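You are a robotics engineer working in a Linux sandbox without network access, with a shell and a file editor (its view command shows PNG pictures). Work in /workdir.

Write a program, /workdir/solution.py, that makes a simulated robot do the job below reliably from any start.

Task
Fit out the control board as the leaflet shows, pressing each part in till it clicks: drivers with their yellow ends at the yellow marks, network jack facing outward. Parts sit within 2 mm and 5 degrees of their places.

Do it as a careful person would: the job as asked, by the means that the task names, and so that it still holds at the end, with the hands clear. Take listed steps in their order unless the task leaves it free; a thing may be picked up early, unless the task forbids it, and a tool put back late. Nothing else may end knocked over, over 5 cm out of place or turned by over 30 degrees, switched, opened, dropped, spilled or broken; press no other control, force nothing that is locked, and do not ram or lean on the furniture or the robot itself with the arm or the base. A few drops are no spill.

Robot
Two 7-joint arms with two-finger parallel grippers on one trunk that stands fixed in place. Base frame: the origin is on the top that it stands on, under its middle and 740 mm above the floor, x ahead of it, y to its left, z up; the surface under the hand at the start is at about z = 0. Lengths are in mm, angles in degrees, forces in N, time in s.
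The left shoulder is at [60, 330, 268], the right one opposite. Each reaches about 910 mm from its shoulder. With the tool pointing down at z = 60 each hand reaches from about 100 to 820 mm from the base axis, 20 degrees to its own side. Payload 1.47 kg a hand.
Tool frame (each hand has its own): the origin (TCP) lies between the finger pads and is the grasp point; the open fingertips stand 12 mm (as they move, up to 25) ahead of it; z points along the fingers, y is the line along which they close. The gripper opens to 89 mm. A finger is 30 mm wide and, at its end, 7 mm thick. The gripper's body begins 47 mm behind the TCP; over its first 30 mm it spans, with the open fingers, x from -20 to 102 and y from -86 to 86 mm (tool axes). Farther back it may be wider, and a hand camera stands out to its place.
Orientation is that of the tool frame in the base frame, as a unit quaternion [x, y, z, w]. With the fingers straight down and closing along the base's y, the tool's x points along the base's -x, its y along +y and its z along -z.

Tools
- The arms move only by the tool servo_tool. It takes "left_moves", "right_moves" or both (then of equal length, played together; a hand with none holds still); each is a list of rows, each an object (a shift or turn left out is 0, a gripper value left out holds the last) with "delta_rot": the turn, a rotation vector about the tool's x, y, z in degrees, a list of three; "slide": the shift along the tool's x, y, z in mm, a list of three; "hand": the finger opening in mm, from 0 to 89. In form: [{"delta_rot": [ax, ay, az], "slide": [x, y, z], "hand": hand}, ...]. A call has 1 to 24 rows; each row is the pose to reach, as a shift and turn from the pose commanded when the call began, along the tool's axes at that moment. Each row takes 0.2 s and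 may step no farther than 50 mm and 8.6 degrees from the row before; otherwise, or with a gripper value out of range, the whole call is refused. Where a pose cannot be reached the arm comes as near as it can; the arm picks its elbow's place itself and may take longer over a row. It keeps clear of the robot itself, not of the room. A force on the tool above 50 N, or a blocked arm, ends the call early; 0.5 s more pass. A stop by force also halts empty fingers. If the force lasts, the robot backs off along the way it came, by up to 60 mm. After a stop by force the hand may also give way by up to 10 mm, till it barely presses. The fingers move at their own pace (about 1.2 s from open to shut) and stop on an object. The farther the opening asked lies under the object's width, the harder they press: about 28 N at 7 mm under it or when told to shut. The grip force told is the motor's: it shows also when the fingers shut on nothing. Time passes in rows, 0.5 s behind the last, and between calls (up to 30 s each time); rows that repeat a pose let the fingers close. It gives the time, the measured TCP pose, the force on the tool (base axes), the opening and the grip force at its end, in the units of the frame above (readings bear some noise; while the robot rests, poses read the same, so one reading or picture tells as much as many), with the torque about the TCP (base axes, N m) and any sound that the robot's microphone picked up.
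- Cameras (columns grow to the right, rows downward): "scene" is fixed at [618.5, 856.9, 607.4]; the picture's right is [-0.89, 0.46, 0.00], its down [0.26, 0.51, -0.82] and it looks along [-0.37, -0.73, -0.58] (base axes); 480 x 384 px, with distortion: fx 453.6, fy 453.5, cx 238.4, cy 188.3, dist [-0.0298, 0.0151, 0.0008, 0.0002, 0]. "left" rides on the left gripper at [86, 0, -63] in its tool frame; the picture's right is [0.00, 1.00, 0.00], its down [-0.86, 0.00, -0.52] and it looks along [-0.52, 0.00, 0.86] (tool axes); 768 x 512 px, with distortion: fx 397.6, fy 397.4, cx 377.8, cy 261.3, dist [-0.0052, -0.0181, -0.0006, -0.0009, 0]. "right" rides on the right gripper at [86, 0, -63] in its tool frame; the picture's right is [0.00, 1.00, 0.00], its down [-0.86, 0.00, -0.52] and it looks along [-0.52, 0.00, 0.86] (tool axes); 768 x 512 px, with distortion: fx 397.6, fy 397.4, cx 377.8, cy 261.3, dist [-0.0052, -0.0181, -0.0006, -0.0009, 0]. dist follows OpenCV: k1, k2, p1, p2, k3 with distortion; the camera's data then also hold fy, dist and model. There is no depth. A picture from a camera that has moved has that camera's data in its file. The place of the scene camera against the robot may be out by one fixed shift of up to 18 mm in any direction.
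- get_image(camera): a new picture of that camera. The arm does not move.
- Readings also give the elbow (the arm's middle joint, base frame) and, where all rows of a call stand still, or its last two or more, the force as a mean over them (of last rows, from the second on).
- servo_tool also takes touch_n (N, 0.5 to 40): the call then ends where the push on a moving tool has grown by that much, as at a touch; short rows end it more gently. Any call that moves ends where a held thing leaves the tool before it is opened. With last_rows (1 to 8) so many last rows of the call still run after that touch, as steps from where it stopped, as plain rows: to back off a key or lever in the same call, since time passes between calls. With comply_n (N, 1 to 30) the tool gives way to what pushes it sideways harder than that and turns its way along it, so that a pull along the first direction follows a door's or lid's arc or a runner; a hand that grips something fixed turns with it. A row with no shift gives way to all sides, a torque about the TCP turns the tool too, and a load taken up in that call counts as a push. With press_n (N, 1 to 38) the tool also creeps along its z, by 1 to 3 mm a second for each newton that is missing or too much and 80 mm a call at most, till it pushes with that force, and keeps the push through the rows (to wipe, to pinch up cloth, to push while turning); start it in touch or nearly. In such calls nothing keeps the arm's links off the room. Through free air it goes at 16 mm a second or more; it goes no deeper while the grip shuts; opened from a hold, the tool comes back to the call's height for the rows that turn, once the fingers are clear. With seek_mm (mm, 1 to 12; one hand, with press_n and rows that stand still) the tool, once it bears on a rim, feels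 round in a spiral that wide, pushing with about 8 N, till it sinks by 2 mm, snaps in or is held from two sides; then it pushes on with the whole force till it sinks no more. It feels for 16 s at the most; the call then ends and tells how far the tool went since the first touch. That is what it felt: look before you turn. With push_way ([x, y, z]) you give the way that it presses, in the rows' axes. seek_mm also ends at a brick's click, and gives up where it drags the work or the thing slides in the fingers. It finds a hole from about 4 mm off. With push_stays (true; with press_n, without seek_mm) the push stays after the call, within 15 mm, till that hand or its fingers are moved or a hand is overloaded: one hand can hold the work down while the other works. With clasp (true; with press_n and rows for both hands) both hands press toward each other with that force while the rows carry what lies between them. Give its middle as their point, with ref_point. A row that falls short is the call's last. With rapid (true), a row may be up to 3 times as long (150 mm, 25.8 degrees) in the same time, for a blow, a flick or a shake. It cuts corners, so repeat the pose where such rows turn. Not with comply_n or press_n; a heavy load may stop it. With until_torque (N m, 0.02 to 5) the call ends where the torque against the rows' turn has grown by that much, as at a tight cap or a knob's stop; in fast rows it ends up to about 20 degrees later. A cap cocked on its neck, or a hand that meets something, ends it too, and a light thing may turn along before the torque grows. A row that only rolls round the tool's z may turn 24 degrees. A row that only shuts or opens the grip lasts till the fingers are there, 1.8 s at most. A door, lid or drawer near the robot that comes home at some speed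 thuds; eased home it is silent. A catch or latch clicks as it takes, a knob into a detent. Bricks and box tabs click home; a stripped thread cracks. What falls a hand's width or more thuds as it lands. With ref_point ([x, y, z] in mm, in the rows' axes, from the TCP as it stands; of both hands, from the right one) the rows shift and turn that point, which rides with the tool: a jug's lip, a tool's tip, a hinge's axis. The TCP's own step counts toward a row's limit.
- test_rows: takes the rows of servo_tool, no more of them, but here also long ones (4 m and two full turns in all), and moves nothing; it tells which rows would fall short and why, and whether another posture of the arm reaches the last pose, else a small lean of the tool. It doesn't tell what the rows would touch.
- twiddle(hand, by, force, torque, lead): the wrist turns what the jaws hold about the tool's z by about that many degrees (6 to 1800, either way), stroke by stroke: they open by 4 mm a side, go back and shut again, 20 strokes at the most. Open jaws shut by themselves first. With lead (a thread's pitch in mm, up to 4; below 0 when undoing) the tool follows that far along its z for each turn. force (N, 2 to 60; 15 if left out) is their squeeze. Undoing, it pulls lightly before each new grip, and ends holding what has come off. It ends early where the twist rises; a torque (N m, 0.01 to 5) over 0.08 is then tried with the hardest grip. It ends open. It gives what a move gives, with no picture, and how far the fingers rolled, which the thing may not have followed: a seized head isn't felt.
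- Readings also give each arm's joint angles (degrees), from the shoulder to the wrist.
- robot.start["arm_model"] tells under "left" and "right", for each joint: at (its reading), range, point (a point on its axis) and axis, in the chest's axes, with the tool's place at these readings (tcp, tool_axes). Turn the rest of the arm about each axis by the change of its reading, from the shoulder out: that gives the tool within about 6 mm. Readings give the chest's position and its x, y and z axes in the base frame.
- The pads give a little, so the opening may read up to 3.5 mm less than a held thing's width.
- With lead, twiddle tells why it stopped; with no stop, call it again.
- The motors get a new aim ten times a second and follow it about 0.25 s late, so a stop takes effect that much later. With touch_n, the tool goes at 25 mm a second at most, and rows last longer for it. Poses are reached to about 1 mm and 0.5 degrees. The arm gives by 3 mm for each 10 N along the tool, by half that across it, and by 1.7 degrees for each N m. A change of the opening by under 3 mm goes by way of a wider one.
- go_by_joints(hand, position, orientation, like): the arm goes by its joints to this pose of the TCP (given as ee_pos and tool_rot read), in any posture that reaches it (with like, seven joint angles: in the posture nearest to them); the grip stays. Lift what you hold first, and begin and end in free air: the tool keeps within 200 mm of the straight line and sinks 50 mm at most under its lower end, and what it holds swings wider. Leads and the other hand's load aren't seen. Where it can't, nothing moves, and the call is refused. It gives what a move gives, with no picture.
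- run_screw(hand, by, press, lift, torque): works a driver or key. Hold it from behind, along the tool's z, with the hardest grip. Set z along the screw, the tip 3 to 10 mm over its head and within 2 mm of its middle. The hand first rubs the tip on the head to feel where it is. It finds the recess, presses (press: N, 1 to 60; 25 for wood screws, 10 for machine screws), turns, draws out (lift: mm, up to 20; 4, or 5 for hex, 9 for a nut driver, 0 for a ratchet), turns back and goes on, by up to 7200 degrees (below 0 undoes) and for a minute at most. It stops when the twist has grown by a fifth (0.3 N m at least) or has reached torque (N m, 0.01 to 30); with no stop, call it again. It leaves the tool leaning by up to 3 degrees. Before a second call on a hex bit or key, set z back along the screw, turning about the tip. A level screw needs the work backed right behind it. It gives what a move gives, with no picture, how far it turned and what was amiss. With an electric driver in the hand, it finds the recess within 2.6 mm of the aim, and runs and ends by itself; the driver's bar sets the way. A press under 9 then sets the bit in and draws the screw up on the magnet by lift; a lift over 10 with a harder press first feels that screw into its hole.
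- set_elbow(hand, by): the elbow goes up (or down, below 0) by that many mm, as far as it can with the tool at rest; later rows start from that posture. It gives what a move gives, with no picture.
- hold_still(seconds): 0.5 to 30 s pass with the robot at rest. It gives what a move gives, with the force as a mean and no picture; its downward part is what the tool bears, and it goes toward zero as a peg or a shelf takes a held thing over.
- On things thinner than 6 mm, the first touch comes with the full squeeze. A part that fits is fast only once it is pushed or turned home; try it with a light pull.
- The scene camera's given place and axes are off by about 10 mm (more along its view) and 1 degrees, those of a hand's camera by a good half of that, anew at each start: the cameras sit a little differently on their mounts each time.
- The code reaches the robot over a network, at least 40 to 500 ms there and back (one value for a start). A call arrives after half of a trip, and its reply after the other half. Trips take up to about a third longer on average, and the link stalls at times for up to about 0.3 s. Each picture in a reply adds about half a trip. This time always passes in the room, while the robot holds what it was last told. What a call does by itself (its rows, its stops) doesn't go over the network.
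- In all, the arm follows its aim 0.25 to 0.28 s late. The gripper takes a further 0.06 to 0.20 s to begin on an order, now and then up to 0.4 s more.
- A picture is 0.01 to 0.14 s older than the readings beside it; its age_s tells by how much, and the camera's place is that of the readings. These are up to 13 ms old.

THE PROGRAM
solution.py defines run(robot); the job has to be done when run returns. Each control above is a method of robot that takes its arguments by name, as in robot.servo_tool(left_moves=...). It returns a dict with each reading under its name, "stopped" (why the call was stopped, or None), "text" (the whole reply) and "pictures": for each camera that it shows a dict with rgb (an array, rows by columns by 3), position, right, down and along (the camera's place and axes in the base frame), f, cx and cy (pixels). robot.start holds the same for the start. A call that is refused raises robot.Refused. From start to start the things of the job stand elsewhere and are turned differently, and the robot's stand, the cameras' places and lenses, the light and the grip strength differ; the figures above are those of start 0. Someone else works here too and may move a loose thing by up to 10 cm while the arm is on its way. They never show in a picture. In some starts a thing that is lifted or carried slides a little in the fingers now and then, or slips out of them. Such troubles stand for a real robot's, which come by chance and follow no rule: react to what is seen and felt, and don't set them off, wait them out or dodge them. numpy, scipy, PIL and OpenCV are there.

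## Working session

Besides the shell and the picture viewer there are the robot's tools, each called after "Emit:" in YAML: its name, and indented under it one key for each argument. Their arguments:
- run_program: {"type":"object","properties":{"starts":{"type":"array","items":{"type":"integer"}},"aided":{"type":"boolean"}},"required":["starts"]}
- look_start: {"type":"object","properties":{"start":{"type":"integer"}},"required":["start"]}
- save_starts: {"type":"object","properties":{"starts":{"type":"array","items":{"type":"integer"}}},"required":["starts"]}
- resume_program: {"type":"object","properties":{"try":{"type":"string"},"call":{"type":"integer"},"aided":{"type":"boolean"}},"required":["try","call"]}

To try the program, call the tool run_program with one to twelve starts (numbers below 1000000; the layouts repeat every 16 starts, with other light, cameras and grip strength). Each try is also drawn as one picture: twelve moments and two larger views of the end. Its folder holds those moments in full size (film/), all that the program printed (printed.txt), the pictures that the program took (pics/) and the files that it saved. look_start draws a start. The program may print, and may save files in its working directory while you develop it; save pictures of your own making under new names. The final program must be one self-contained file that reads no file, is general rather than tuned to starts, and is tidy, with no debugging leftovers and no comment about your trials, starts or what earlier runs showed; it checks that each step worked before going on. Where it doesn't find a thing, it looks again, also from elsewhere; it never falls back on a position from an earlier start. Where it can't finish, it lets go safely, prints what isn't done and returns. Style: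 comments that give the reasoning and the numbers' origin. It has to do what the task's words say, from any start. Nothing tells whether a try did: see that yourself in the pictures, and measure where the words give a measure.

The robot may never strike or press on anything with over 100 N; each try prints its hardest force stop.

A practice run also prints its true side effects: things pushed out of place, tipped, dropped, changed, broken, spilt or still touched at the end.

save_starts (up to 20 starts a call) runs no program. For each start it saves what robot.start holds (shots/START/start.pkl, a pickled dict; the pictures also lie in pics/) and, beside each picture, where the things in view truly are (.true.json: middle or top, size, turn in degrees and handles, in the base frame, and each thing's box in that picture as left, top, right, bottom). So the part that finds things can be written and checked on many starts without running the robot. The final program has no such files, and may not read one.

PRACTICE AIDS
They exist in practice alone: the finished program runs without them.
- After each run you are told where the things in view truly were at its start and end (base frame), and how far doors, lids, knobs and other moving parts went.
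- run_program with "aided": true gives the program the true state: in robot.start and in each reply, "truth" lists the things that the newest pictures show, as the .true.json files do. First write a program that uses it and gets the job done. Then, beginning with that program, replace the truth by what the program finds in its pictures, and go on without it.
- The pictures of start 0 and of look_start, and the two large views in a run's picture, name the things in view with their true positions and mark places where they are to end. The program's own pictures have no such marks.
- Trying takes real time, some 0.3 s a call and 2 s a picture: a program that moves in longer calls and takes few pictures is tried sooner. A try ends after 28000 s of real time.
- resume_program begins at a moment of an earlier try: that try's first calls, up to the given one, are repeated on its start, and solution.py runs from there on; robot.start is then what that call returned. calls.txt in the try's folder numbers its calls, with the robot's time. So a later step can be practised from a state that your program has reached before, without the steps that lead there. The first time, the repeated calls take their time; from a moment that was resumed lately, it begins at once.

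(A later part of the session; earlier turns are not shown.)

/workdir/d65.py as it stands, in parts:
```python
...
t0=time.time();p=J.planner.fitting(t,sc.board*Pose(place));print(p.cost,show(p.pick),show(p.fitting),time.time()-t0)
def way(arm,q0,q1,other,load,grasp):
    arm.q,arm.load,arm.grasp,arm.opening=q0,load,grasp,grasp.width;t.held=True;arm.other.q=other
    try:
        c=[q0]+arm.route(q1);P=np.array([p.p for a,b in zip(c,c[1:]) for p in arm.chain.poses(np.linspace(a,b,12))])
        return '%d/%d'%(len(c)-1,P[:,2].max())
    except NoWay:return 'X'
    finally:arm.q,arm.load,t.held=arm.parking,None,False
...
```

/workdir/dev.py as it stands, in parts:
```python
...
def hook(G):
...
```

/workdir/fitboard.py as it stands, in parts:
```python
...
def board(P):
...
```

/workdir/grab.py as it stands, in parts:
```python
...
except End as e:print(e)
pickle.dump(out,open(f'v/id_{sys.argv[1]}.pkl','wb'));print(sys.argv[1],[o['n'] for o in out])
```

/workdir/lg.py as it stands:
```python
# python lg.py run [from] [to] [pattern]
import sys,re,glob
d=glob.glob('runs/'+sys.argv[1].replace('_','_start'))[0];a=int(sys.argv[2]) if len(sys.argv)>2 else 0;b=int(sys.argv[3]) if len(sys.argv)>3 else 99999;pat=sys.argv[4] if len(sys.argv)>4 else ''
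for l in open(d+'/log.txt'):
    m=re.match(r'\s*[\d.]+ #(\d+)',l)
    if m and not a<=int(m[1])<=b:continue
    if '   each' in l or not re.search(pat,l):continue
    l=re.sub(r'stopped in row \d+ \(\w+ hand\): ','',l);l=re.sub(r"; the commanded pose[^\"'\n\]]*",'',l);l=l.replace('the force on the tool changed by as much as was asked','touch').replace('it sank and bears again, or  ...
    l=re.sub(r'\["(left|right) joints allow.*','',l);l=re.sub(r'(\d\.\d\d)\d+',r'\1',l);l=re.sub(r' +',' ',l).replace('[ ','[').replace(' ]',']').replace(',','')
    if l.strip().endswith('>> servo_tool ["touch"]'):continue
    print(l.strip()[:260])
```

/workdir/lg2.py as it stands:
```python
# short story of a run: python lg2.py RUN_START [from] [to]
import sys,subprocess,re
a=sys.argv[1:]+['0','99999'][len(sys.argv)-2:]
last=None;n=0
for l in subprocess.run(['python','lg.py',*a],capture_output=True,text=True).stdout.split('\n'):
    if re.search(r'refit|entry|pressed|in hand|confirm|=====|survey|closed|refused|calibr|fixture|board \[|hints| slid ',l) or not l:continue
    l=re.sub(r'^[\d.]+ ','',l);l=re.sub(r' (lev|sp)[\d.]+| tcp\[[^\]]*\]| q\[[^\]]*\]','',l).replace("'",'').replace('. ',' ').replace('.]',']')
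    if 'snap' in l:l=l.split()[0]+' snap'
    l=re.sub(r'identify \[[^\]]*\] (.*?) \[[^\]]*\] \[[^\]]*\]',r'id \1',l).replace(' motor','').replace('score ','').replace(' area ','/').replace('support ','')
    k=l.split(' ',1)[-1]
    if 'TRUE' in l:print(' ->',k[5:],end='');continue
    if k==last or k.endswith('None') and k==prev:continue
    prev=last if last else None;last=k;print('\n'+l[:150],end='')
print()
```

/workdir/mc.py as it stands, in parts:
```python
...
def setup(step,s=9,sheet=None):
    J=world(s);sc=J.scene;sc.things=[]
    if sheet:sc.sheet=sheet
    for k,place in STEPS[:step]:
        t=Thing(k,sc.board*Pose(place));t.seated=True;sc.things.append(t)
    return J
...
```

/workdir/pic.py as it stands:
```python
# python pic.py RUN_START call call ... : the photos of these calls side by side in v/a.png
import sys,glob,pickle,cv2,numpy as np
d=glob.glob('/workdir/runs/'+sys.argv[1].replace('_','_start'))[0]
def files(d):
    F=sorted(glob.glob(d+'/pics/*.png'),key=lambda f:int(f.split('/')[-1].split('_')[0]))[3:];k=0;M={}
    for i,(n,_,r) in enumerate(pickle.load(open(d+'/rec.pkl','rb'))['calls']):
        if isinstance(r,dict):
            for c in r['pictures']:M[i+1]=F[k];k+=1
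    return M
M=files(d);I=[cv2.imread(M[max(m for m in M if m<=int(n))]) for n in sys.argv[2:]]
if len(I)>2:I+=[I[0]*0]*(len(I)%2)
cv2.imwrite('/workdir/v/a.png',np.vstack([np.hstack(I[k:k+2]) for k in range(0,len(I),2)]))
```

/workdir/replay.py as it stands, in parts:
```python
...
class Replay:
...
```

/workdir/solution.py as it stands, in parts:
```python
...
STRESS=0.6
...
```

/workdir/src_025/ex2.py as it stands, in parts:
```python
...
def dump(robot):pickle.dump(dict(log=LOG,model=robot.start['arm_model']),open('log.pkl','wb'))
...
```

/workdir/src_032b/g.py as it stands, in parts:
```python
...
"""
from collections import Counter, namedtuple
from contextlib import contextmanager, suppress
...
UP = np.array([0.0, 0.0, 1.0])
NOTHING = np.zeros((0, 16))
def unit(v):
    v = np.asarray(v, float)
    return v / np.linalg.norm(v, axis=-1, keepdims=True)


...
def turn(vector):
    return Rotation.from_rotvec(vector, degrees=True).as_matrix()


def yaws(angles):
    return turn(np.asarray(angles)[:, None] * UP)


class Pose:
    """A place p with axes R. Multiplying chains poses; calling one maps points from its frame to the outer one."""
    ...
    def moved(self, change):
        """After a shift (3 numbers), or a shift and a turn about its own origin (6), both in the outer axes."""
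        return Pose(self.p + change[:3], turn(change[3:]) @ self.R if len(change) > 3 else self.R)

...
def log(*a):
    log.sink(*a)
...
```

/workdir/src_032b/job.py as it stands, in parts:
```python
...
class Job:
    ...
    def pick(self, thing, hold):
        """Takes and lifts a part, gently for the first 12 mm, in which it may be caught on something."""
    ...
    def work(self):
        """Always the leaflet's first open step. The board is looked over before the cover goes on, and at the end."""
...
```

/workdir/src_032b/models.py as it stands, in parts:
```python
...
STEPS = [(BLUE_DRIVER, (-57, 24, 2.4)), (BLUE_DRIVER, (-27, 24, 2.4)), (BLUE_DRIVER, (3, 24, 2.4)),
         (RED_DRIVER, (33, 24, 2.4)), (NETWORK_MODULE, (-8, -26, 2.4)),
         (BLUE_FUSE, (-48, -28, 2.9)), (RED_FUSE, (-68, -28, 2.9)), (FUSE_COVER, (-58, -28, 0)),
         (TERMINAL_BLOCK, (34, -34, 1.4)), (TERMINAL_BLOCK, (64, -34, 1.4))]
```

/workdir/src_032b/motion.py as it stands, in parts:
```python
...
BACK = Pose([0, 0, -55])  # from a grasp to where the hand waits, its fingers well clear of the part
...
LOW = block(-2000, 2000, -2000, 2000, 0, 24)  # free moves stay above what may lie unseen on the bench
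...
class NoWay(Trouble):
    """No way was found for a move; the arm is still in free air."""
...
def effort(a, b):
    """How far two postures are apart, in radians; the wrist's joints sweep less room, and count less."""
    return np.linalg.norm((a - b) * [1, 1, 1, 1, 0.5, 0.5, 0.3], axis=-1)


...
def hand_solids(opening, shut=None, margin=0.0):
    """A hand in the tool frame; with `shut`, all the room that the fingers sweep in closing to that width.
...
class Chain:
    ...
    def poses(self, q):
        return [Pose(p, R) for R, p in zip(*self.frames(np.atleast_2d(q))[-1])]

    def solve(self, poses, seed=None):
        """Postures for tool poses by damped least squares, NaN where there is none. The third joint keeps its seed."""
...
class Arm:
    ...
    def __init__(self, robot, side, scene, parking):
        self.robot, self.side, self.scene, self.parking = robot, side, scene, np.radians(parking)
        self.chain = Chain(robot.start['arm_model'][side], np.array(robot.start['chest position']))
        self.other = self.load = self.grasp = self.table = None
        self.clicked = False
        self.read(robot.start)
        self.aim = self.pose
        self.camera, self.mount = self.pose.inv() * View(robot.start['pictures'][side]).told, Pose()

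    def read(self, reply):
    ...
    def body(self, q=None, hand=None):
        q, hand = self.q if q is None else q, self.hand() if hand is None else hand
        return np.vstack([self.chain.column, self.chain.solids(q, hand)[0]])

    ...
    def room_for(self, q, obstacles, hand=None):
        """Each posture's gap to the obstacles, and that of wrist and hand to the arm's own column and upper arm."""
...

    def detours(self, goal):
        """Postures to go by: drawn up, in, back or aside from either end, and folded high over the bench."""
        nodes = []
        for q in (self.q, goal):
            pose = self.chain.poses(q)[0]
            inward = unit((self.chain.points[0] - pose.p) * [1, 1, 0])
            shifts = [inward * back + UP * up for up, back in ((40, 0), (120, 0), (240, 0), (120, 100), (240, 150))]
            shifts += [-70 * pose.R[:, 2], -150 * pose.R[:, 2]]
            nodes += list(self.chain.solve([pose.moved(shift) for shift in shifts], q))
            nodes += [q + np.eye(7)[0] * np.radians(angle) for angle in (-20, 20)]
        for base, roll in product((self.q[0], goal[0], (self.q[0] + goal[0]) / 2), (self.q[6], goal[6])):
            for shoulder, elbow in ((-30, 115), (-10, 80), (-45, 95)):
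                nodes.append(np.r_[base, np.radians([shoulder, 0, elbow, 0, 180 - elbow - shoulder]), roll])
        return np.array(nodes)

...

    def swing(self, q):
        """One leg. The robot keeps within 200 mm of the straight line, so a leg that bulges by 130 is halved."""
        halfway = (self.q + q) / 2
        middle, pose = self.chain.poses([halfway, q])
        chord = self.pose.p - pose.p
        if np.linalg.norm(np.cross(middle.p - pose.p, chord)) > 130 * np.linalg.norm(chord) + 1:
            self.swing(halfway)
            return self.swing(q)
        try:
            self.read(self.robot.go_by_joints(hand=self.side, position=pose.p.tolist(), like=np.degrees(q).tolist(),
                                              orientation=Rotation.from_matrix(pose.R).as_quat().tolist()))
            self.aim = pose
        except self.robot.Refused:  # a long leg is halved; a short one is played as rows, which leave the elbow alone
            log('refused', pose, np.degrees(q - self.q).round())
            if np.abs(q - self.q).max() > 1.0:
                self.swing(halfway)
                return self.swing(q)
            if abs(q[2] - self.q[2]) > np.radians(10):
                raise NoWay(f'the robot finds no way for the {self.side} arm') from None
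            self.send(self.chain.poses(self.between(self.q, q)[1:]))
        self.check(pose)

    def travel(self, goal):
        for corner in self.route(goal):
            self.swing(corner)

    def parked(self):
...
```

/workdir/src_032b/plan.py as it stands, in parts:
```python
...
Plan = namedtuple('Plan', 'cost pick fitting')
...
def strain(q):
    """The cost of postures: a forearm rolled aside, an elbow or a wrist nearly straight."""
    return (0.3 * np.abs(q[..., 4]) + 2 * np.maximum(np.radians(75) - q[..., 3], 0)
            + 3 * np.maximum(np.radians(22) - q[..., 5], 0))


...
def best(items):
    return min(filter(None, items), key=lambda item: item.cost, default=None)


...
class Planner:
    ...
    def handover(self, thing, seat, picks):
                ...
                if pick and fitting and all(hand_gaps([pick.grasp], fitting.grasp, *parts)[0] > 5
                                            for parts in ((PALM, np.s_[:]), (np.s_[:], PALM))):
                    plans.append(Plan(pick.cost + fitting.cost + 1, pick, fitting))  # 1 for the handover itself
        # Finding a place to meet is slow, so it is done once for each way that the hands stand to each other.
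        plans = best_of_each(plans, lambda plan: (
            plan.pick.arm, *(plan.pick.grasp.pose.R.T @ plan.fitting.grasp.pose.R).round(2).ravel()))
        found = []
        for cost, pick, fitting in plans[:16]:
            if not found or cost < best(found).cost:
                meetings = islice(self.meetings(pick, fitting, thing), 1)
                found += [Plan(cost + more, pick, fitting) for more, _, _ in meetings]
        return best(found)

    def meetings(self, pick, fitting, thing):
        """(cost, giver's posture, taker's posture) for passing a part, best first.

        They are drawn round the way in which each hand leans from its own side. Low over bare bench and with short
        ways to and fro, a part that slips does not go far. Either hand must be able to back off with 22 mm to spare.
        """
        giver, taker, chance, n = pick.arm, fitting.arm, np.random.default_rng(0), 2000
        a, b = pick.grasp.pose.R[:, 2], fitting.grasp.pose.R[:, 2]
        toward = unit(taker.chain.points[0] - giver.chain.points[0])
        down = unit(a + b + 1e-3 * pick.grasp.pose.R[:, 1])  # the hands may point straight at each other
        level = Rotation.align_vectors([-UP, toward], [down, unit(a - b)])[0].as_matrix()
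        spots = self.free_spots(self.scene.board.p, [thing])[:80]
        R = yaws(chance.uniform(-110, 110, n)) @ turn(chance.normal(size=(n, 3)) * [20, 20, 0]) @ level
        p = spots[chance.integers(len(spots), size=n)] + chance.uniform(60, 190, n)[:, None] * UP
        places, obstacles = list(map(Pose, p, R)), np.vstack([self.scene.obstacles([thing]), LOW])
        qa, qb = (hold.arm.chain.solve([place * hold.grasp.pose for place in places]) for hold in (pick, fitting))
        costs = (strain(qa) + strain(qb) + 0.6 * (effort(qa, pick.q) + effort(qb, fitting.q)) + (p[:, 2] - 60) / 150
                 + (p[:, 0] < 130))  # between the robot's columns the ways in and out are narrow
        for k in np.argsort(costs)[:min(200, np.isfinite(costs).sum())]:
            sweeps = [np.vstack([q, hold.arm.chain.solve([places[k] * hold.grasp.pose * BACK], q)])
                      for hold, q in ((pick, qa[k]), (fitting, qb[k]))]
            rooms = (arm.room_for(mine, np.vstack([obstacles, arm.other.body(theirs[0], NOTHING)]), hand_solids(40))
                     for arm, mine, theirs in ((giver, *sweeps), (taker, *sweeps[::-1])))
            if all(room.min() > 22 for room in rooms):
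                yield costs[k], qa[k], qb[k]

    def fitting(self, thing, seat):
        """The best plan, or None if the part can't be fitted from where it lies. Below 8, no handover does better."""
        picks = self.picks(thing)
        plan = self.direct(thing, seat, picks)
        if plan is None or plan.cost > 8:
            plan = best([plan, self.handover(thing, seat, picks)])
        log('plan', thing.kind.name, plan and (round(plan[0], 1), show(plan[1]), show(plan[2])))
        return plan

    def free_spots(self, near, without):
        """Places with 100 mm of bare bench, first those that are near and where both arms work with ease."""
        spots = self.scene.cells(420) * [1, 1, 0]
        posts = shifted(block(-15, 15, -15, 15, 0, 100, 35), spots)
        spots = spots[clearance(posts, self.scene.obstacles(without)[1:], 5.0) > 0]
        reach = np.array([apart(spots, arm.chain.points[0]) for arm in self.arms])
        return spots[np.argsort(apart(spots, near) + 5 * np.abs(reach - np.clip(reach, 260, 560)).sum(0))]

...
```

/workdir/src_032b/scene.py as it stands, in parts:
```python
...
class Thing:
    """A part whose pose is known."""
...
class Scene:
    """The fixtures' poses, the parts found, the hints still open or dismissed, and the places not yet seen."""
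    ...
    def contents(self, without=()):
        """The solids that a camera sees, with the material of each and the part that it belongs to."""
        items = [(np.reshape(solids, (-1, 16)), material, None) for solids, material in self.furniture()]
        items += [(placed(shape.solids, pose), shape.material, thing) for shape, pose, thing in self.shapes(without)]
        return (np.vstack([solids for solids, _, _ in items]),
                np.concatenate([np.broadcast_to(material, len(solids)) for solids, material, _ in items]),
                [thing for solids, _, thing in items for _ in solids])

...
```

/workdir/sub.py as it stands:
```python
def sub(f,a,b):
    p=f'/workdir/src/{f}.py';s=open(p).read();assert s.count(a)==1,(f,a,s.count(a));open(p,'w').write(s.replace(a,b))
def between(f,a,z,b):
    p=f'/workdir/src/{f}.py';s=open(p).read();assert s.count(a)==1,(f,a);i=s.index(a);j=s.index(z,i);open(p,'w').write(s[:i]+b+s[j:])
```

```bash
cd /workdir && cat > e1.py <<'E'
from sub import *
sub('g','from collections import Counter, namedtuple','from collections import Counter, deque, namedtuple')
sub('motion',"        self.clicked = False\n        self.read(robot.start)","        self.clicked, self.trail = False, deque(maxlen=8)\n        self.read(robot.start)")
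between('motion','    def detours(self, goal):','    def swing(self, q):','''    def detours(self, ends):
        """Postures to go by: the latest ones, drawn up, in, back or aside from either end, and folded high."""
        nodes = list(self.trail)
        for q, pose in zip(ends, self.chain.poses(ends)):
            inward = unit((self.chain.points[0] - pose.p) * [1, 1, 0])
            shifts = [inward * back + UP * up for up, back in ((40, 0), (120, 0), (240, 0), (120, 100), (240, 150))]
            shifts += [-70 * pose.R[:, 2], -150 * pose.R[:, 2]]
            nodes += list(self.chain.solve([pose.moved(shift) for shift in shifts], q))
            nodes += [q + np.eye(7)[0] * np.radians(angle) for angle in (-20, 20)]
        for base, roll in product((*ends[:, 0], ends[:, 0].mean()), ends[:, 6]):
            for shoulder, elbow in ((-30, 115), (-10, 80), (-45, 95)):
                nodes.append(np.r_[base, np.radians([shoulder, 0, elbow, 0, 180 - elbow - shoulder]), roll])
        return np.array(nodes)

    def route(self, start, goal, other_arm, hand):
        """The corners of a way that keeps 8 mm clear of everything, or nearly as clear as its ends are; or None."""
        if np.isnan(goal).any():
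            return None
        ends, obstacles = np.array([start, goal]), np.vstack([self.scene.obstacles(), other_arm, LOW])
        need = np.clip(self.room_for(ends, obstacles, hand).min() - 1.0, 0.0, 8.0)

        def free(a, b):  # out of a tighter place, it will do that the room only grows
            room = self.room_for(self.between(a, b), obstacles, hand)
            return room[-1] > need and (room > np.minimum(need, np.maximum.accumulate(room) - 0.5)).all()

        if free(start, goal):
            return [goal]
        nodes = self.detours(ends)
        nodes = np.vstack([ends, nodes[self.room_for(nodes, obstacles, hand) > need]])
        # Each corner costs a little too. Only the best way's legs are checked.
        cost, checked = effort(nodes[:, None], nodes) + 0.2, set()
        while True:
            total, before = dijkstra(cost, indices=0, return_predecessors=True)
            if np.isinf(total[1]):
                return None
            way = [1]
            while way[0]:
                way.insert(0, before[way[0]])
            for leg in zip(way, way[1:]):
                if leg not in checked and not free(*nodes[list(leg)]):
                    cost[leg] = cost[leg[::-1]] = np.inf
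                    break
                checked.add(leg)
            else:
                return list(nodes[way[1:]])

''')
sub('motion','''        for corner in self.route(goal):
            self.swing(corner)
''','''        corners = self.route(self.q, goal, self.other.body(), self.hand())
        if not corners:
            raise NoWay(f'the {self.side} arm finds no clear way')
        for corner in corners:
            self.trail.append(self.q)
            self.swing(corner)
''')
between('plan','        qa, qb = (hold.arm.chain.solve([place','    def fitting(self','''        qa, qb = (hold.arm.chain.solve([place * hold.grasp.pose for place in places]) for hold in (pick, fitting))
        costs = (strain(qa) + strain(qb) + 0.6 * (effort(qa, pick.q) + effort(qb, fitting.q)) + (p[:, 2] - 60) / 150
                 + (p[:, 0] < 130))  # between the robot's columns the ways in and out are narrow
        hand, todo = hand_solids(40), np.argsort(costs)[:np.isfinite(costs).sum()]

        def gets_away(hold, place, mine, theirs):
            arm = hold.arm
            back, other = arm.chain.solve([place * hold.grasp.pose * BACK], mine)[0], arm.other.body(theirs, NOTHING)
            return (arm.room_for([mine, back], np.vstack([obstacles, other]), hand).min() > 22
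                    and arm.route(back, arm.parking, arm.other.body(theirs, hand), hand))

        for batch in np.array_split(todo, 10):
            for arm, q in ((giver, qa), (taker, qb)):
                batch = batch[arm.room_for(q[batch], obstacles, hand) > 22]
            for k in batch[:12]:
                if gets_away(pick, places[k], qa[k], qb[k]) and gets_away(fitting, places[k], qb[k], qa[k]):
                    yield costs[k], qa[k], qb[k]

''')
E
python e1.py && sed -i 's/arm.route(q1)/(arm.route(q0,q1,arm.other.body(),arm.hand()) or nw())/; s/^def way(/def nw():raise NoWay\ndef way(/' d65.py tm.py && grep -n "route(" *.py | cut -c1-100 | grep -v solution; time python d65.py
```

```text
d65.py:10:        c=[q0]+(arm.route(q0,q1,arm.other.body(),arm.hand()) or nw());P=np.array([p.p for 
e1.py:18:    def route(self, start, goal, other_arm, hand):
e1.py:51:sub('motion','''        for corner in self.route(goal):
e1.py:53:''','''        corners = self.route(self.q, goal, self.other.body(), self.hand())
e1.py:69:                    and arm.route(back, arm.parking, arm.other.body(theirs, hand), hand))
old_motion.py:193:    def route(self, goal):
old_motion.py:229:        for corner in self.route(goal):
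tm.py:25:        c=[q0]+(arm.route(q0,q1,arm.other.body(),arm.hand()) or nw());P=np.array([p.p for a
8.278112523723545 r c0.7 w20.4 a70 b7.8 lev0.2 sp5 tilt0 tcp[  0.    0.  -11.2] q[ 62.  -5.   0. 162.  -0.  23.   2.]  l c3.3 w14.0 a58 b6.3 lev0.3 sp3 tilt0 tcp[  0.  -10.2  40.1] q[ 22.  -8.   0. 158.  -0.  29. 157.]  37.30888223648071
3.2 [216. -40. 182.] [0.9 0.4 0.2] [113.   8.   0. 168. -92.  99. -56.] [ 28.  26.   0. 115.  53. 104.  69.] 2/181 1/391 2/391 1/182 0.2s
3.9 [227. 251. 188.] [-0.  1.  0.] [  64.   20.    0.  134.  150.   70. -101.] [-56.   2.   0. 157.  37. 104. -11.] 1/188 1/391 1/391 2/181 0.0s
4.7 [ 67. 133. 153.] [-1.   0.1  0.2] [ 57.  45.   0. 108.  72. 111. -37.] [152.   8.   0. 147. -36.  99.  11.] 2/273 2/544 1/391 2/544 1.5s
4.8 [  4. 116. 170.] [-1.  -0.2  0.1] [ 67.  43.   0. 101.  63. 114. -61.] [143.  27.   0. 120. -27. 115. -17.] 2/170 2/544 1/391 3/544 2.0s
4.8 [ 46. 110. 163.] [-0.9  0.3  0.2] [ 57.  34.   0. 126.  80. 105. -96.] [159.   4.   0. 150. -40.  99. -43.] 2/197 2/544 1/391 3/544 1.6s
real	0m47.020s
user	0m44.301s
sys	0m2.507s
```

```bash
cd /workdir && cat > d65b.py <<'E'
from mc import *
log.sink=lambda *a:0
J=setup(2,1);sc=J.scene;k,place=STEPS[2]
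t=Thing(k,Pose([206,-57,10.9],turn([0,0,-120])@turn([180,0,0]))*Pose(-k.shape.middle));sc.things.append(t)
old=J.planner.meetings;seen=[]
def m(pick,fitting,thing):
    seen.append((pick,fitting));return iter(())
J.planner.meetings=m
J.planner.fitting(t,sc.board*Pose(place))
print(len(seen),np.degrees(J.arms[0].chain.limits).round(), sc.sheet, sc.board)
for pick,fitting in seen[:16]:
    giver, taker, chance, n = pick.arm, fitting.arm, np.random.default_rng(0), 2000
    a, b = pick.grasp.pose.R[:, 2], fitting.grasp.pose.R[:, 2]
    toward = unit(taker.chain.points[0] - giver.chain.points[0])
    down = unit(a + b + 1e-3 * pick.grasp.pose.R[:, 1])
    level = Rotation.align_vectors([-UP, toward], [down, unit(a - b)])[0].as_matrix()
    spots = J.planner.free_spots(sc.board.p, [t])[:80]
    yw=chance.uniform(-110, 110, n)
    R = yaws(yw) @ turn(chance.normal(size=(n, 3)) * [20, 20, 0]) @ level
    p = spots[chance.integers(len(spots), size=n)] + chance.uniform(60, 340, n)[:, None] * UP
    places, obstacles = list(map(Pose, p, R)), np.vstack([sc.obstacles([t]), LOW])
    qa, qb = (hold.arm.chain.solve([place * hold.grasp.pose for place in places]) for hold in (pick, fitting))
    ra,rb=giver.room_for(qa,obstacles,hand_solids(40)),taker.room_for(qb,obstacles,hand_solids(40))
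    ok=(ra>22)&(rb>22)
    print(giver.side,'%.1f'%(pick.cost+fitting.cost),'angle %.0f'%np.degrees(np.arccos(np.clip(a@b,-1,1))),'ik',np.isfinite(qa[:,0]).sum(),np.isfinite(qb[:,0]).sum(),np.isfinite(qa[:,0]+qb[:,0]).sum(),'room',(ra>22).sum(),(rb>22).sum(),ok.sum(),'z',np.histogram(p[ok,2],[60,130,200,270,340])[0],'x>130',(p[ok,0]>130).sum())
E
time python d65b.py
```

```text
16 [[-170. -111. -170.   38. -170.   14. -170.]
 [ 170.  113.  170.  176.  170.  173.  170.]] [504.1  68.9   5.4] [-135.     0.   -29.6] [353.5 219.5  15.6] [-135.    0.    0.]
right 4.0 angle 180 ik 1436 1499 1056 room 354 690 118 z [ 0 27 36 55] x>130 76
right 4.0 angle 180 ik 1436 1483 1046 room 354 661 104 z [ 0 24 31 49] x>130 69
left 4.0 angle 180 ik 1496 1431 1056 room 698 290 82 z [ 1 19 26 36] x>130 57
left 4.0 angle 180 ik 1496 1442 1063 room 698 306 84 z [ 0 17 31 36] x>130 55
right 4.0 angle 180 ik 1436 1627 1151 room 354 612 111 z [ 0 19 38 54] x>130 73
right 4.0 angle 180 ik 1436 1336 927 room 354 633 96 z [ 0 23 30 43] x>130 64
left 4.0 angle 180 ik 1495 1563 1157 room 697 300 94 z [ 0 14 35 45] x>130 74
left 4.0 angle 180 ik 1495 1262 923 room 697 314 94 z [ 0 20 33 41] x>130 69
right 4.1 angle 173 ik 1271 1508 919 room 378 729 123 z [ 0 24 39 60] x>130 86
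right 4.1 angle 173 ik 1271 1498 918 room 378 709 114 z [ 0 22 37 55] x>130 85
left 4.1 angle 173 ik 1638 1436 1168 room 717 319 104 z [ 0 22 36 46] x>130 60
left 4.1 angle 173 ik 1638 1417 1152 room 717 320 108 z [ 0 19 37 52] x>130 66
left 4.1 angle 173 ik 1354 1433 947 room 708 320 88 z [ 0 19 29 40] x>130 52
left 4.1 angle 173 ik 1354 1418 930 room 708 321 94 z [ 2 19 27 46] x>130 60
left 4.1 angle 173 ik 1354 1285 819 room 706 356 105 z [ 1 22 33 49] x>130 71
left 4.1 angle 173 ik 1354 1553 1026 room 706 349 115 z [ 0 22 39 54] x>130 83
real	0m7.942s
user	0m7.596s
sys	0m0.315s
```

```bash
cd /workdir && python - <<'E'
from sub import *
sub('plan',"chance.uniform(60, 190, n)[:, None] * UP","chance.triangular(60, 60, 400, n)[:, None] * UP")
sub('plan',"np.random.default_rng(0), 2000","np.random.default_rng(0), 3000")
E
time python d65.py; python -m cProfile -s cumtime d65.py | grep -E "meetings|route|gets_away|solve|room_for" | head
```

```text
8.387668802547136 r c0.7 w15.3 a156 b7.7 lev0.1 sp5 tilt0 tcp[  0.    0.  -11.2] q[ 62.  -5.   0. 162.  -0.  23.  92.]  l c3.3 w14.0 a58 b6.3 lev0.3 sp3 tilt0 tcp[  0.  -10.2  40.1] q[ 22.  -8.   0. 158.  -0.  29. -23.]  28.173482418060303
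3.4 [287.  18. 135.] [0.2 1.  0.1] [ 31.  14.   0. 166. 135.  94. -97.] [  5.  14.   0. 151.  81.  89.  98.] 2/197 1/391 1/391 2/143 0.1s
3.5 [259. -40. 166.] [0.9 0.4 0.2] [ 100.   11.    0.  169. -104.   99.  -98.] [ 27.  35.   0. 103.  54. 108. 115.] 2/165 1/391 2/391 1/175 0.1s
3.9 [308.  40. 203.] [0.2 0.9 0.3] [ 34.  16.   0. 163. 139. 108. -95.] [  5. -11.   0. 150.  70.  82. 124.] 2/220 1/391 1/391 1/221 0.1s
3.9 [259.   3. 233.] [0.9 0.4 0.2] [  97.    1.    0.  166. -111.  100. -109.] [ 22.  21.   0. 109.  50. 110. 121.] 2/233 1/391 2/391 1/246 0.1s
4.0 [350.  39. 223.] [0.3 0.9 0.2] [ 35.   1.   0. 162. 146.  86. -83.] [  2.   6.   0. 136.  70.  93. 124.] 2/262 1/391 1/391 1/232 0.1s
4.0 [269. -45. 272.] [-0.   0.9 -0.4] [ 28. -47.   0. 167.  79.  54.   1.] [ 20.  13.   0. 162. 112. 114. 117.] 1/271 1/391 1/391 2/246 0.1s
4.0 [392.  82. 211.] [ 0.4  0.9 -0.2] [ 43.  -2.   0. 145. 144.  46. -40.] [ -6.  33.   0. 121.  70. 113. 144.] 1/211 1/391 1/391 1/195 0.0s
4.0 [285. -64. 342.] [ 0.4  0.7 -0.6] [ 48. -65.   0. 168.  18.  25.  43.] [ 22.  27.   0. 131.  97. 128.  94.] 1/342 1/391 1/391 1/314 0.0s
4.1 [330.  18. 261.] [0.2 1.  0. ] [ 30. -17.   0. 163. 125.  70. -55.] [  3.  -4.   0. 149.  83.  93. 133.] 1/260 1/391 1/391 1/260 0.0s
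4.1 [457. 146. 239.] [ 0.2  0.9 -0.4] [ 44.  10.   0. 121. 113.  33. -66.] [-15.  40.   0. 113.  76. 123.  94.] 1/239 1/391 1/391 2/263 0.0s
4.2 [329.  18. 268.] [ 0.3  0.9 -0.2] [ 43. -29.   0. 160. 130.  39. -62.] [  2.  12.   0. 140.  82. 108. 110.] 1/268 1/391 1/391 1/258 0.0s
4.3 [225. 251. 237.] [0.1 1.  0.1] [ 68.  13.   0. 137. 162.  67. -97.] [-51. -10.   0. 152.  38. 115.  97.] 1/236 1/391 1/391 1/244 0.0s
4.3 [496. 189. 143.] [0.5 0.8 0.1] [  47.   35.    0.  120.  170.   70. -121.] [-12.  54.   0.  77.  53. 119.  92.] 1/144 1/402 1/391 1/153 0.0s
4.3 [477. 167. 223.] [ 0.3  0.9 -0.2] [ 43.  17.   0. 121. 139.  44. -53.] [-16.  41.   0. 101.  68. 119. 135.] 1/222 1/391 1/391 1/212 0.0s
4.4 [373.  60. 305.] [0.1 1.  0.1] [ 31.  -7.   0. 150. 126.  75. -78.] [ -4. -11.   0. 142.  76.  94. 121.] 1/304 1/391 1/391 1/314 0.0s
4.4 [307.  41. 271.] [0.4 0.8 0.4] [ 45.   3.   0. 168. 160. 108. -92.] [  8. -15.   0. 138.  60.  88. 138.] 2/390 1/391 1/391 1/294 0.1s
4.4 [288.  20. 304.] [0.2 0.7 0.7] [ 36.  14.   0. 165. 141. 130. -65.] [  21.  -33.    0.  142.   51.   73. -167.] 2/336 1/391 1/391 1/334 0.2s
4.4 [455. 104. 239.] [ 0.4  0.9 -0.2] [ 43.   3.   0. 133. 146.  37. -51.] [ -7.  42.   0. 101.  70. 121. 142.] 1/239 1/391 1/394 1/224 0.0s
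4.4 [309.  39. 295.] [0.2 0.9 0.3] [ 35. -13.   0. 165. 138.  86. -62.] [  3. -24.   0. 150.  72.  88. 153.] 1/294 1/391 1/391 1/307 0.0s
4.5 [369.  62. 237.] [ 0.5  0.8 -0.2] [ 50. -13.   0. 150. 168.  33. -92.] [ -0.  34.   0. 115.  68. 119. 109.] 1/237 1/391 1/427 1/226 0.0s
4.5 [368.  19. 246.] [0.6 0.8 0.1] [ 43. -13.   0. 165. 168.  66. -80.] [  6.  21.   0. 115.  65. 106. 133.] 1/245 1/391 1/391 1/248 0.0s
4.5 [328. -24. 308.] [ 0.4  0.9 -0.3] [ 48. -43.   0. 161. 111.  19.  -0.] [ 10.  18.   0. 135.  88. 113. 148.] 1/308 1/391 1/391 1/286 0.0s
       55    0.039    0.001   36.857    0.670 plan.py:236(meetings)
      203    0.376    0.002   30.882    0.152 motion.py:275(route)
      158    0.004    0.000   29.971    0.190 plan.py:256(gets_away)
     4660    0.303    0.000   24.667    0.005 motion.py:160(room_for)
      398    2.393    0.006    6.300    0.016 motion.py:88(solve)
     3520    0.601    0.000    0.643    0.000 _linalg.py:382(solve)
        1    0.000    0.000    0.004    0.004 _solvers.py:1(<module>)
        1    0.000    0.000    0.001    0.001 linsolve.py:1(<module>)
     3520    0.001    0.000    0.001    0.000 _linalg.py:378(_solve_dispatcher)
        1    0.000    0.000    0.000    0.000 <frozen importlib._bootstrap>:1103(_resolve_filename)
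real	0m35.729s
user	0m34.179s
sys	0m1.406s
```

```bash
cd /workdir && python - <<'E'
from sub import *
sub('plan','''            if not found or cost < best(found).cost:
                meetings = islice(self.meetings(pick, fitting, thing), 1)
                found += [Plan(cost + more, pick, fitting) for more, _, _ in meetings]
''','''            limit = best(found).cost - cost if found else np.inf
            if limit > 0:
                meetings = islice(self.meetings(pick, fitting, thing, limit), 1)
                found += [Plan(cost + more, pick, fitting) for more, _, _ in meetings]
''')
sub('plan','def meetings(self, pick, fitting, thing):','def meetings(self, pick, fitting, thing, limit=np.inf):')
sub('plan','np.argsort(costs)[:np.isfinite(costs).sum()]','np.argsort(costs)[:np.sum(costs < limit)]')
sub('plan','for batch in np.array_split(todo, 10):','for batch in (todo[first:first + 150] for first in range(0, len(todo), 150)):')
E
time python d65.py | head -1; cat d56.py d55.py; (python tm.py 40 v > tm.out 2>&1 &)
```

```text
8.387668802547136 r c0.7 w15.3 a156 b7.7 lev0.1 sp5 tilt0 tcp[  0.    0.  -11.2] q[ 62.  -5.   0. 162.  -0.  23.  92.]  l c3.3 w14.0 a58 b6.3 lev0.3 sp3 tilt0 tcp[  0.  -10.2  40.1] q[ 22.  -8.   0. 158.  -0.  29. -23.]  12.373472213745117
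import sys;sys.path[:0]=['/workdir/src','/workdir']
from replay import *
sys.path.insert(0,'/workdir/src_031')
import job,scene
from job import *
G=vars(job);G['STRESS']=.6
R=Replay('runs/031_start55',int(sys.argv[1]))
class L:
    truth=None
    def log(s,*a):pass
job.log.sink=L().log;hook(G)
old=Scene.spot_hints;out=[]
def sh(self,look):
    f=old(self,look);ph=look.photo;c=np.array([112,160,13.])
    if R.n>335 and ph.inside(ph.project(c)[None],20).all():
        solids,mat,own=self.contents()
        out.append(dict(n=R.n,photos=[dict(rgb=ph.rgb,lens=ph.lens,pose=ph.pose,table=ph.table,robot=ph.robot,last=ph.last)],solids=solids,mat=mat))
        print(R.n,'dist %.0f steep %.2f'%(np.linalg.norm(ph.pose.p-c),unit(ph.pose.p-c)[2]),'shows',look.shows(c),'in_view',in_view(c[None],ph.pose,np.vstack([solids,ph.robot]))[0],[h.middle.round() for h in f if apart(h.middle,c)<25],len(self.dismissed),flush=True)
    return f
Scene.spot_hints=sh
J=Job(R)
try:J.work()
except End as e:print(e)
pickle.dump(out,open('v/h55.pkl','wb'))
import sys;sys.path[:0]=['/workdir/src','/workdir']
from replay import *
import job,copy
from job import *
sys.path.insert(0,'/workdir')
def photos(run,calls):
    R=Replay('runs/'+run);out={};tab={}
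    for i,(n,k,r) in enumerate(R.calls):
        if isinstance(r,dict) and r['pictures']:
            if i+1 in calls or calls=='all':
                r=R.fill(r,i+1);(side,p),=r['pictures'].items();out[i+1]=(side,p,r.get('truth'))
            else:R.k+=len(r['pictures'])
    return out
if __name__=='__main__':
  P=photos('031_start55',[339,341,370,373,375,377]);ims=[]
  for n,(side,p,T) in P.items():
    table=table_colour(p['rgb'],USUAL_TABLE);ph=Photo(p,Pose(),table,NOTHING)
    t=[t for t in T if 'cover' in t['name']][0];c=ph.project(np.array(t['centre'],float)).astype(int)
    s=np.s_[c[1]-80:c[1]+80,c[0]-80:c[0]+80]
    r,g,b=cv2.split(cv2.GaussianBlur(ph.tones,(0,0),1.5)/ph.table+.03);tot=r+g+b;a,bb=(r-g)/tot,(b-g)/tot
    print(n,table.round(),'cover',np.median(a[c[1]-15:c[1]+15,c[0]-15:c[0]+15]).round(3),np.median(bb[c[1]-15:c[1]+15,c[0]-15:c[0]+15]).round(3),'around',np.median(a[s]).round(3),np.median(bb[s]).round(3))
    g3=lambda x:np.uint8(np.clip(x,0,1)*255)[...,None].repeat(3,2)
    ims.append(np.vstack([ph.rgb[s][...,::-1],g3(ph.fits(SMOKE)[s]),g3(ph.fits(TABLE)[s]),g3((a-bb)[s]*8+.5)]))
  cv2.imwrite('v/a.png',cv2.resize(np.hstack(ims),None,fx=1.3,fy=1.3))
real	0m24.800s
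user	0m22.905s
sys	0m1.710s
```

```bash
cd /workdir && cat > grab2.py <<'E'
# replays a try and pickles the arguments of each Scene.identify call: python grab2.py RUN_START SRC [STRESS] [upto]
import sys;sys.path[:0]=['/workdir/src','/workdir']
from replay import *
sys.path.insert(0,'/workdir/'+sys.argv[2])
import job,copy
from job import *
G=vars(job)
out=[];old=job.Scene.identify
def ident(self,photos,spot,kinds):
    solids,mat,_=self.contents()
    out.append(dict(n=R.n,photos=[dict(rgb=p.rgb,lens=p.lens,pose=p.pose,table=p.table,robot=p.robot,last=p.last) for p in photos],spot=spot,kinds=[k.name for k in kinds],solids=solids,mat=mat))
    return old(self,photos,spot,kinds)
job.Scene.identify=ident
R=Replay('runs/'+sys.argv[1].replace('_','_start'),*map(int,sys.argv[4:5]))
class L:
    truth=None
    def log(s,*a):pass
job.log.sink=L().log
if len(sys.argv)>3 and float(sys.argv[3]):G['STRESS']=float(sys.argv[3]);hook(G)
try:Job(R).work()
except End as e:print(e)
pickle.dump(out,open(f'v/id_{sys.argv[1]}.pkl','wb'));print(sys.argv[1],[o['n'] for o in out])
E
grep -h "found fuse cover" runs/*/log.txt | grep -v "tilt 0/0" | wc -l; grep "found fuse cover" runs/*/log.txt | grep -v "tilt [0-9]/0" | grep -v 180/180 | cut -c1-170; grep -n "TRUE" -r dev*.py replay.py | cut -c1-250; time python grab2.py 032_55 src_032 0.6 460
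```

```text
20
runs/031_start50/log.txt:1121.4 #679   TRUE found fuse cover [264.0, 117.0, 18.0] off 0.7 tilt 90/90 yaw 82/-131
runs/032_start54/log.txt:1111.0 #590   TRUE found fuse cover [396.0, 104.0, 13.0] off 47.4 tilt 0/58 yaw -118/-46
runs/032_start55/log.txt: 762.3 #451   TRUE found fuse cover [350.0, 382.0, 14.0] off 0.8 tilt 90/90 yaw 42/43
runs/032_start61/log.txt: 713.7 #391   TRUE found fuse cover [430.0, 202.0, 14.0] off 0.9 tilt 90/90 yaw -23/157
runs/032_start66/log.txt: 744.2 #387   TRUE found fuse cover [222.0, 283.0, 13.0] off 0.8 tilt 180/0 yaw 52/52
runs/032_start66/log.txt: 890.5 #440   TRUE found fuse cover [396.0, 93.0, 13.0] off 0.4 tilt 180/0 yaw 90/-89
dev.py:27:            t=min(T,key=lambda t:np.linalg.norm(t['centre']-m));log('  TRUE in hand',(t['centre']-m)@arm.pose.R,'tilt %d/%.0f yaw %d/%.0f'%(t['tilt'],np.degrees(np.arccos(R[2,2])),t['yaw'],np.degrees(np.arctan2(R[1,0],R[0,0]))))
dev.py:35:            log('  TRUE','found' if ok else 'REJECTED',t['name'],t['centre'],'off %.1f'%np.linalg.norm(t['centre']-m),'tilt %d/%.0f yaw %d/%.0f'%(t['tilt'],np.degrees(np.arccos(np.clip(R[2,2],-1,1))),t['yaw'],np.degrees(np.arctan2(R[1,0],R[
end
032_55 [31, 35, 55, 59, 80, 80, 97, 134, 169, 209, 224, 247, 303, 303, 325, 391, 395, 431, 451]
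real	1m48.425s
user	1m47.228s
sys	0m0.232s
```

```bash
cd /workdir && (python grab2.py 032_66 src_032 0.6; python grab2.py 032_61 src_032 0.6 400) 2>&1 | tail -4; cat tm.out | cut -c1-150
```

```text
032_66 [33, 33, 51, 51, 86, 124, 140, 172, 209, 230, 270, 286, 323, 323, 365, 387, 440, 496, 546, 566, 583]
end
032_61 [31, 49, 49, 55, 85, 111, 149, 189, 230, 270, 286, 323, 335, 374, 391]
L1 blue fuse none
L4 blue fuse none
L6 red fuse none
L10 blue fuse none
L11 red fuse none
L13 red fuse none
D1 blue driver left 6.8 1.4 [386.  60.  80.] (4, 321, 714) (1, 100, 94)
D6 red fuse none
D7 fuse cover left 7.5 3.8 [313.  60. 153.] (2, 152, 440) (2, 220, 504)
D12 blue driver right 8.4 3.4 [286.   9. 150.] (2, 150, 420) (2, 201, 335)
D26 red fuse none
D30 blue driver left 7.6 3.0 [278. 343. 146.] (2, 207, 472) (1, 147, 218)
D31 blue driver none
D35 blue fuse left 8.1 1.8 [152. -54. 116.] (3, 236, 467) (2, 140, 432)
D36 red fuse none
56 mean [  7.6   2.  317.1 141.2 117.9   1.4 133.2 220.8   1.3 134.1 220.2   0.5   4.6] x<110: 2 high: 5 risky 4 289s
```

```bash
cd /workdir && (python grab2.py 032_55 src_032 0.6 650 > g1.out 2>&1 &) ; python grab2.py 032_62 src_032 0.6 520 | tail -1; cat g1.out;  python lg2.py 032_62 380 | cut -c1-200 | head -50
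```

```text
032_62 [32, 51, 51, 99, 132, 160, 164, 174, 195, 241, 301, 309, 319, 331, 342, 365, 369, 369, 402, 406, 423, 454, 473, 496, 513, 519]

#385 nothing at [-19.58 314.78 8.79]
#393 TROUBLE no blue fuse is to be found
#402 id network module 315/1080 0.11 -> REJECTED fuse rack [176.0 108.0 7.0] off 54.0 tilt 0/0 yaw -112/0
#406 id blue fuse 219/559 0.33 -> REJECTED fuse rack [176.0 108.0 7.0] off 53.0 tilt 0/0 yaw -112/0
#410 nothing at [173.57 54.36 8.8]
#412 nothing at [132.96 131.66 14.34]
#423 id blue fuse 177/597 0.27 -> REJECTED blue fuse [352.0 427.0 9.0] off 5.0 tilt 88/0 yaw 37/0
#454 id blue fuse 256/477 0.33 -> REJECTED control board leaflet [537.0 -40.0 133.0] off 255.6 tilt 0/0 yaw -137/0
#459 TROUBLE no blue fuse is to be found
#473 id blue fuse 161/572 0.25 -> REJECTED blue fuse [352.0 427.0 9.0] off 6.6 tilt 88/0 yaw 37/0
#496 id blue fuse 186/583 0.39 -> REJECTED blue fuse [352.0 427.0 9.0] off 9.5 tilt 88/0 yaw 37/0
#502 TROUBLE no blue fuse is to be found
#513 id network module 226/1042 0.36 -> REJECTED blue fuse [352.0 427.0 9.0] off 12.4 tilt 88/0 yaw 37/0
#519 id blue fuse 233/446 0.46 -> found blue fuse [352.0 427.0 9.0] off 17.0 tilt 88/72 yaw 37/-150
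#523 id blue fuse 160/586 0.43 -> REJECTED blue fuse [352.0 427.0 9.0] off 7.0 tilt 88/0 yaw 37/0
#523 plan blue fuse (9.6 l c4.1 w18.4 a8 b2.5 tilt4  r c3.3 w4.7 a83 b4.1 tilt0 )
#523 shift blue fuse l c1.3 w19.0 a49 b6.6 tilt4 l c0.6 w19.0 a49 b6.6 tilt16
#532 >> servo_tool ["touchs line as far along as the tool got"]
#532 TROUBLE the left hand did not arrive: touchs line as far along as the tool got
#537 id blue fuse 183/586 0.10 -> REJECTED blue fuse [352.0 427.0 9.0] off 12.5 tilt 88/0 yaw 37/0
#545 id blue fuse 165/573 0.36 -> REJECTED blue fuse [352.0 427.0 9.0] off 4.2 tilt 88/0 yaw 37/0
#564 id blue fuse 209/486 0.36 -> REJECTED blue fuse [352.0 427.0 9.0] off 6.8 tilt 88/0 yaw 37/0
#585 id blue fuse 233/590 0.34 -> REJECTED blue fuse [352.0 427.0 9.0] off 11.6 tilt 88/0 yaw 37/0
#604 TROUBLE no blue fuse is to be found
#615 id blue fuse 227/421 0.31 -> REJECTED blue fuse [352.0 427.0 9.0] off 11.1 tilt 88/0 yaw 37/0
#621 id blue fuse 204/456 0.42 -> found blue fuse [352.0 427.0 9.0] off 11.4 tilt 88/74 yaw 37/-154
#621 plan blue fuse None
#621 shift blue fuse l c1.2 w19.0 a51 b6.6 tilt0 l c0.6 w19.0 a51 b6.6 tilt14
#623 TROUBLE the blue fuse is no longer where it was
#627 id blue fuse 217/594 0.32 -> REJECTED blue fuse [352.0 427.0 9.0] off 2.7 tilt 88/0 yaw 37/0
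#649 id blue fuse 228/469 0.38 -> REJECTED blue fuse [352.0 427.0 9.0] off 6.7 tilt 88/0 yaw 37/0
#682 id blue fuse 249/487 0.37 -> REJECTED fuse rack [176.0 108.0 7.0] off 52.9 tilt 0/0 yaw -112/0
#686 id network module 235/1062 0.28 -> REJECTED fuse rack [176.0 108.0 7.0] off 60.2 tilt 0/0 yaw -112/0
#688 nothing at [172.5 54.7 9]
#690 nothing at [129.18 122.22 10.69]
#692 TROUBLE no blue fuse is to be found
#699 id network module 216/1075 0.37 -> REJECTED blue fuse [352.0 427.0 9.0] off 7.0 tilt 88/0 yaw 37/0
#730 TROUBLE no blue fuse is to be found
#737 id blue fuse 169/579 0.23 -> REJECTED blue fuse [352.0 427.0 9.0] off 6.1 tilt 88/0 yaw 37/0
#755 TROUBLE no blue fuse is to be found
#761 id blue fuse 213/460 0.43 -> found blue fuse [352.0 427.0 9.0] off 10.9 tilt 88/75 yaw 37/-165
#761 plan blue fuse None
#761 shift blue fuse l c1.2 w19.0 a50 b6.1 tilt1 l c0.6 w19.0 a50 b6.1 tilt13
#763 TROUBLE the blue fuse is no longer where it was
#767 id blue fuse 211/584 0.38 -> REJECTED blue fuse [352.0 427.0 9.0] off 2.0 tilt 88/0 yaw 37/0
#779 id network module 221/1112 0.46 -> REJECTED fuse cover [108.0 217.0 13.0] off 159.7 tilt 0/0 yaw 9/0
#809 id blue fuse 175/462 0.57 -> REJECTED blue fuse [352.0 427.0 9.0] off 8.3 tilt 88/0 yaw 37/0
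#821 id blue fuse 211/429 0.54 -> found blue fuse [352.0 427.0 9.0] off 17.5 tilt 88/78 yaw 37/62
#821 plan blue fuse (8.4 l c2.7 w18.4 a15 b3.3 tilt0  r c3.3 w4.7 a83 b4.1 tilt0 )
```

```bash
cd /workdir && python pic.py 032_62 421 423 471 473
```

```text
(no output)
```

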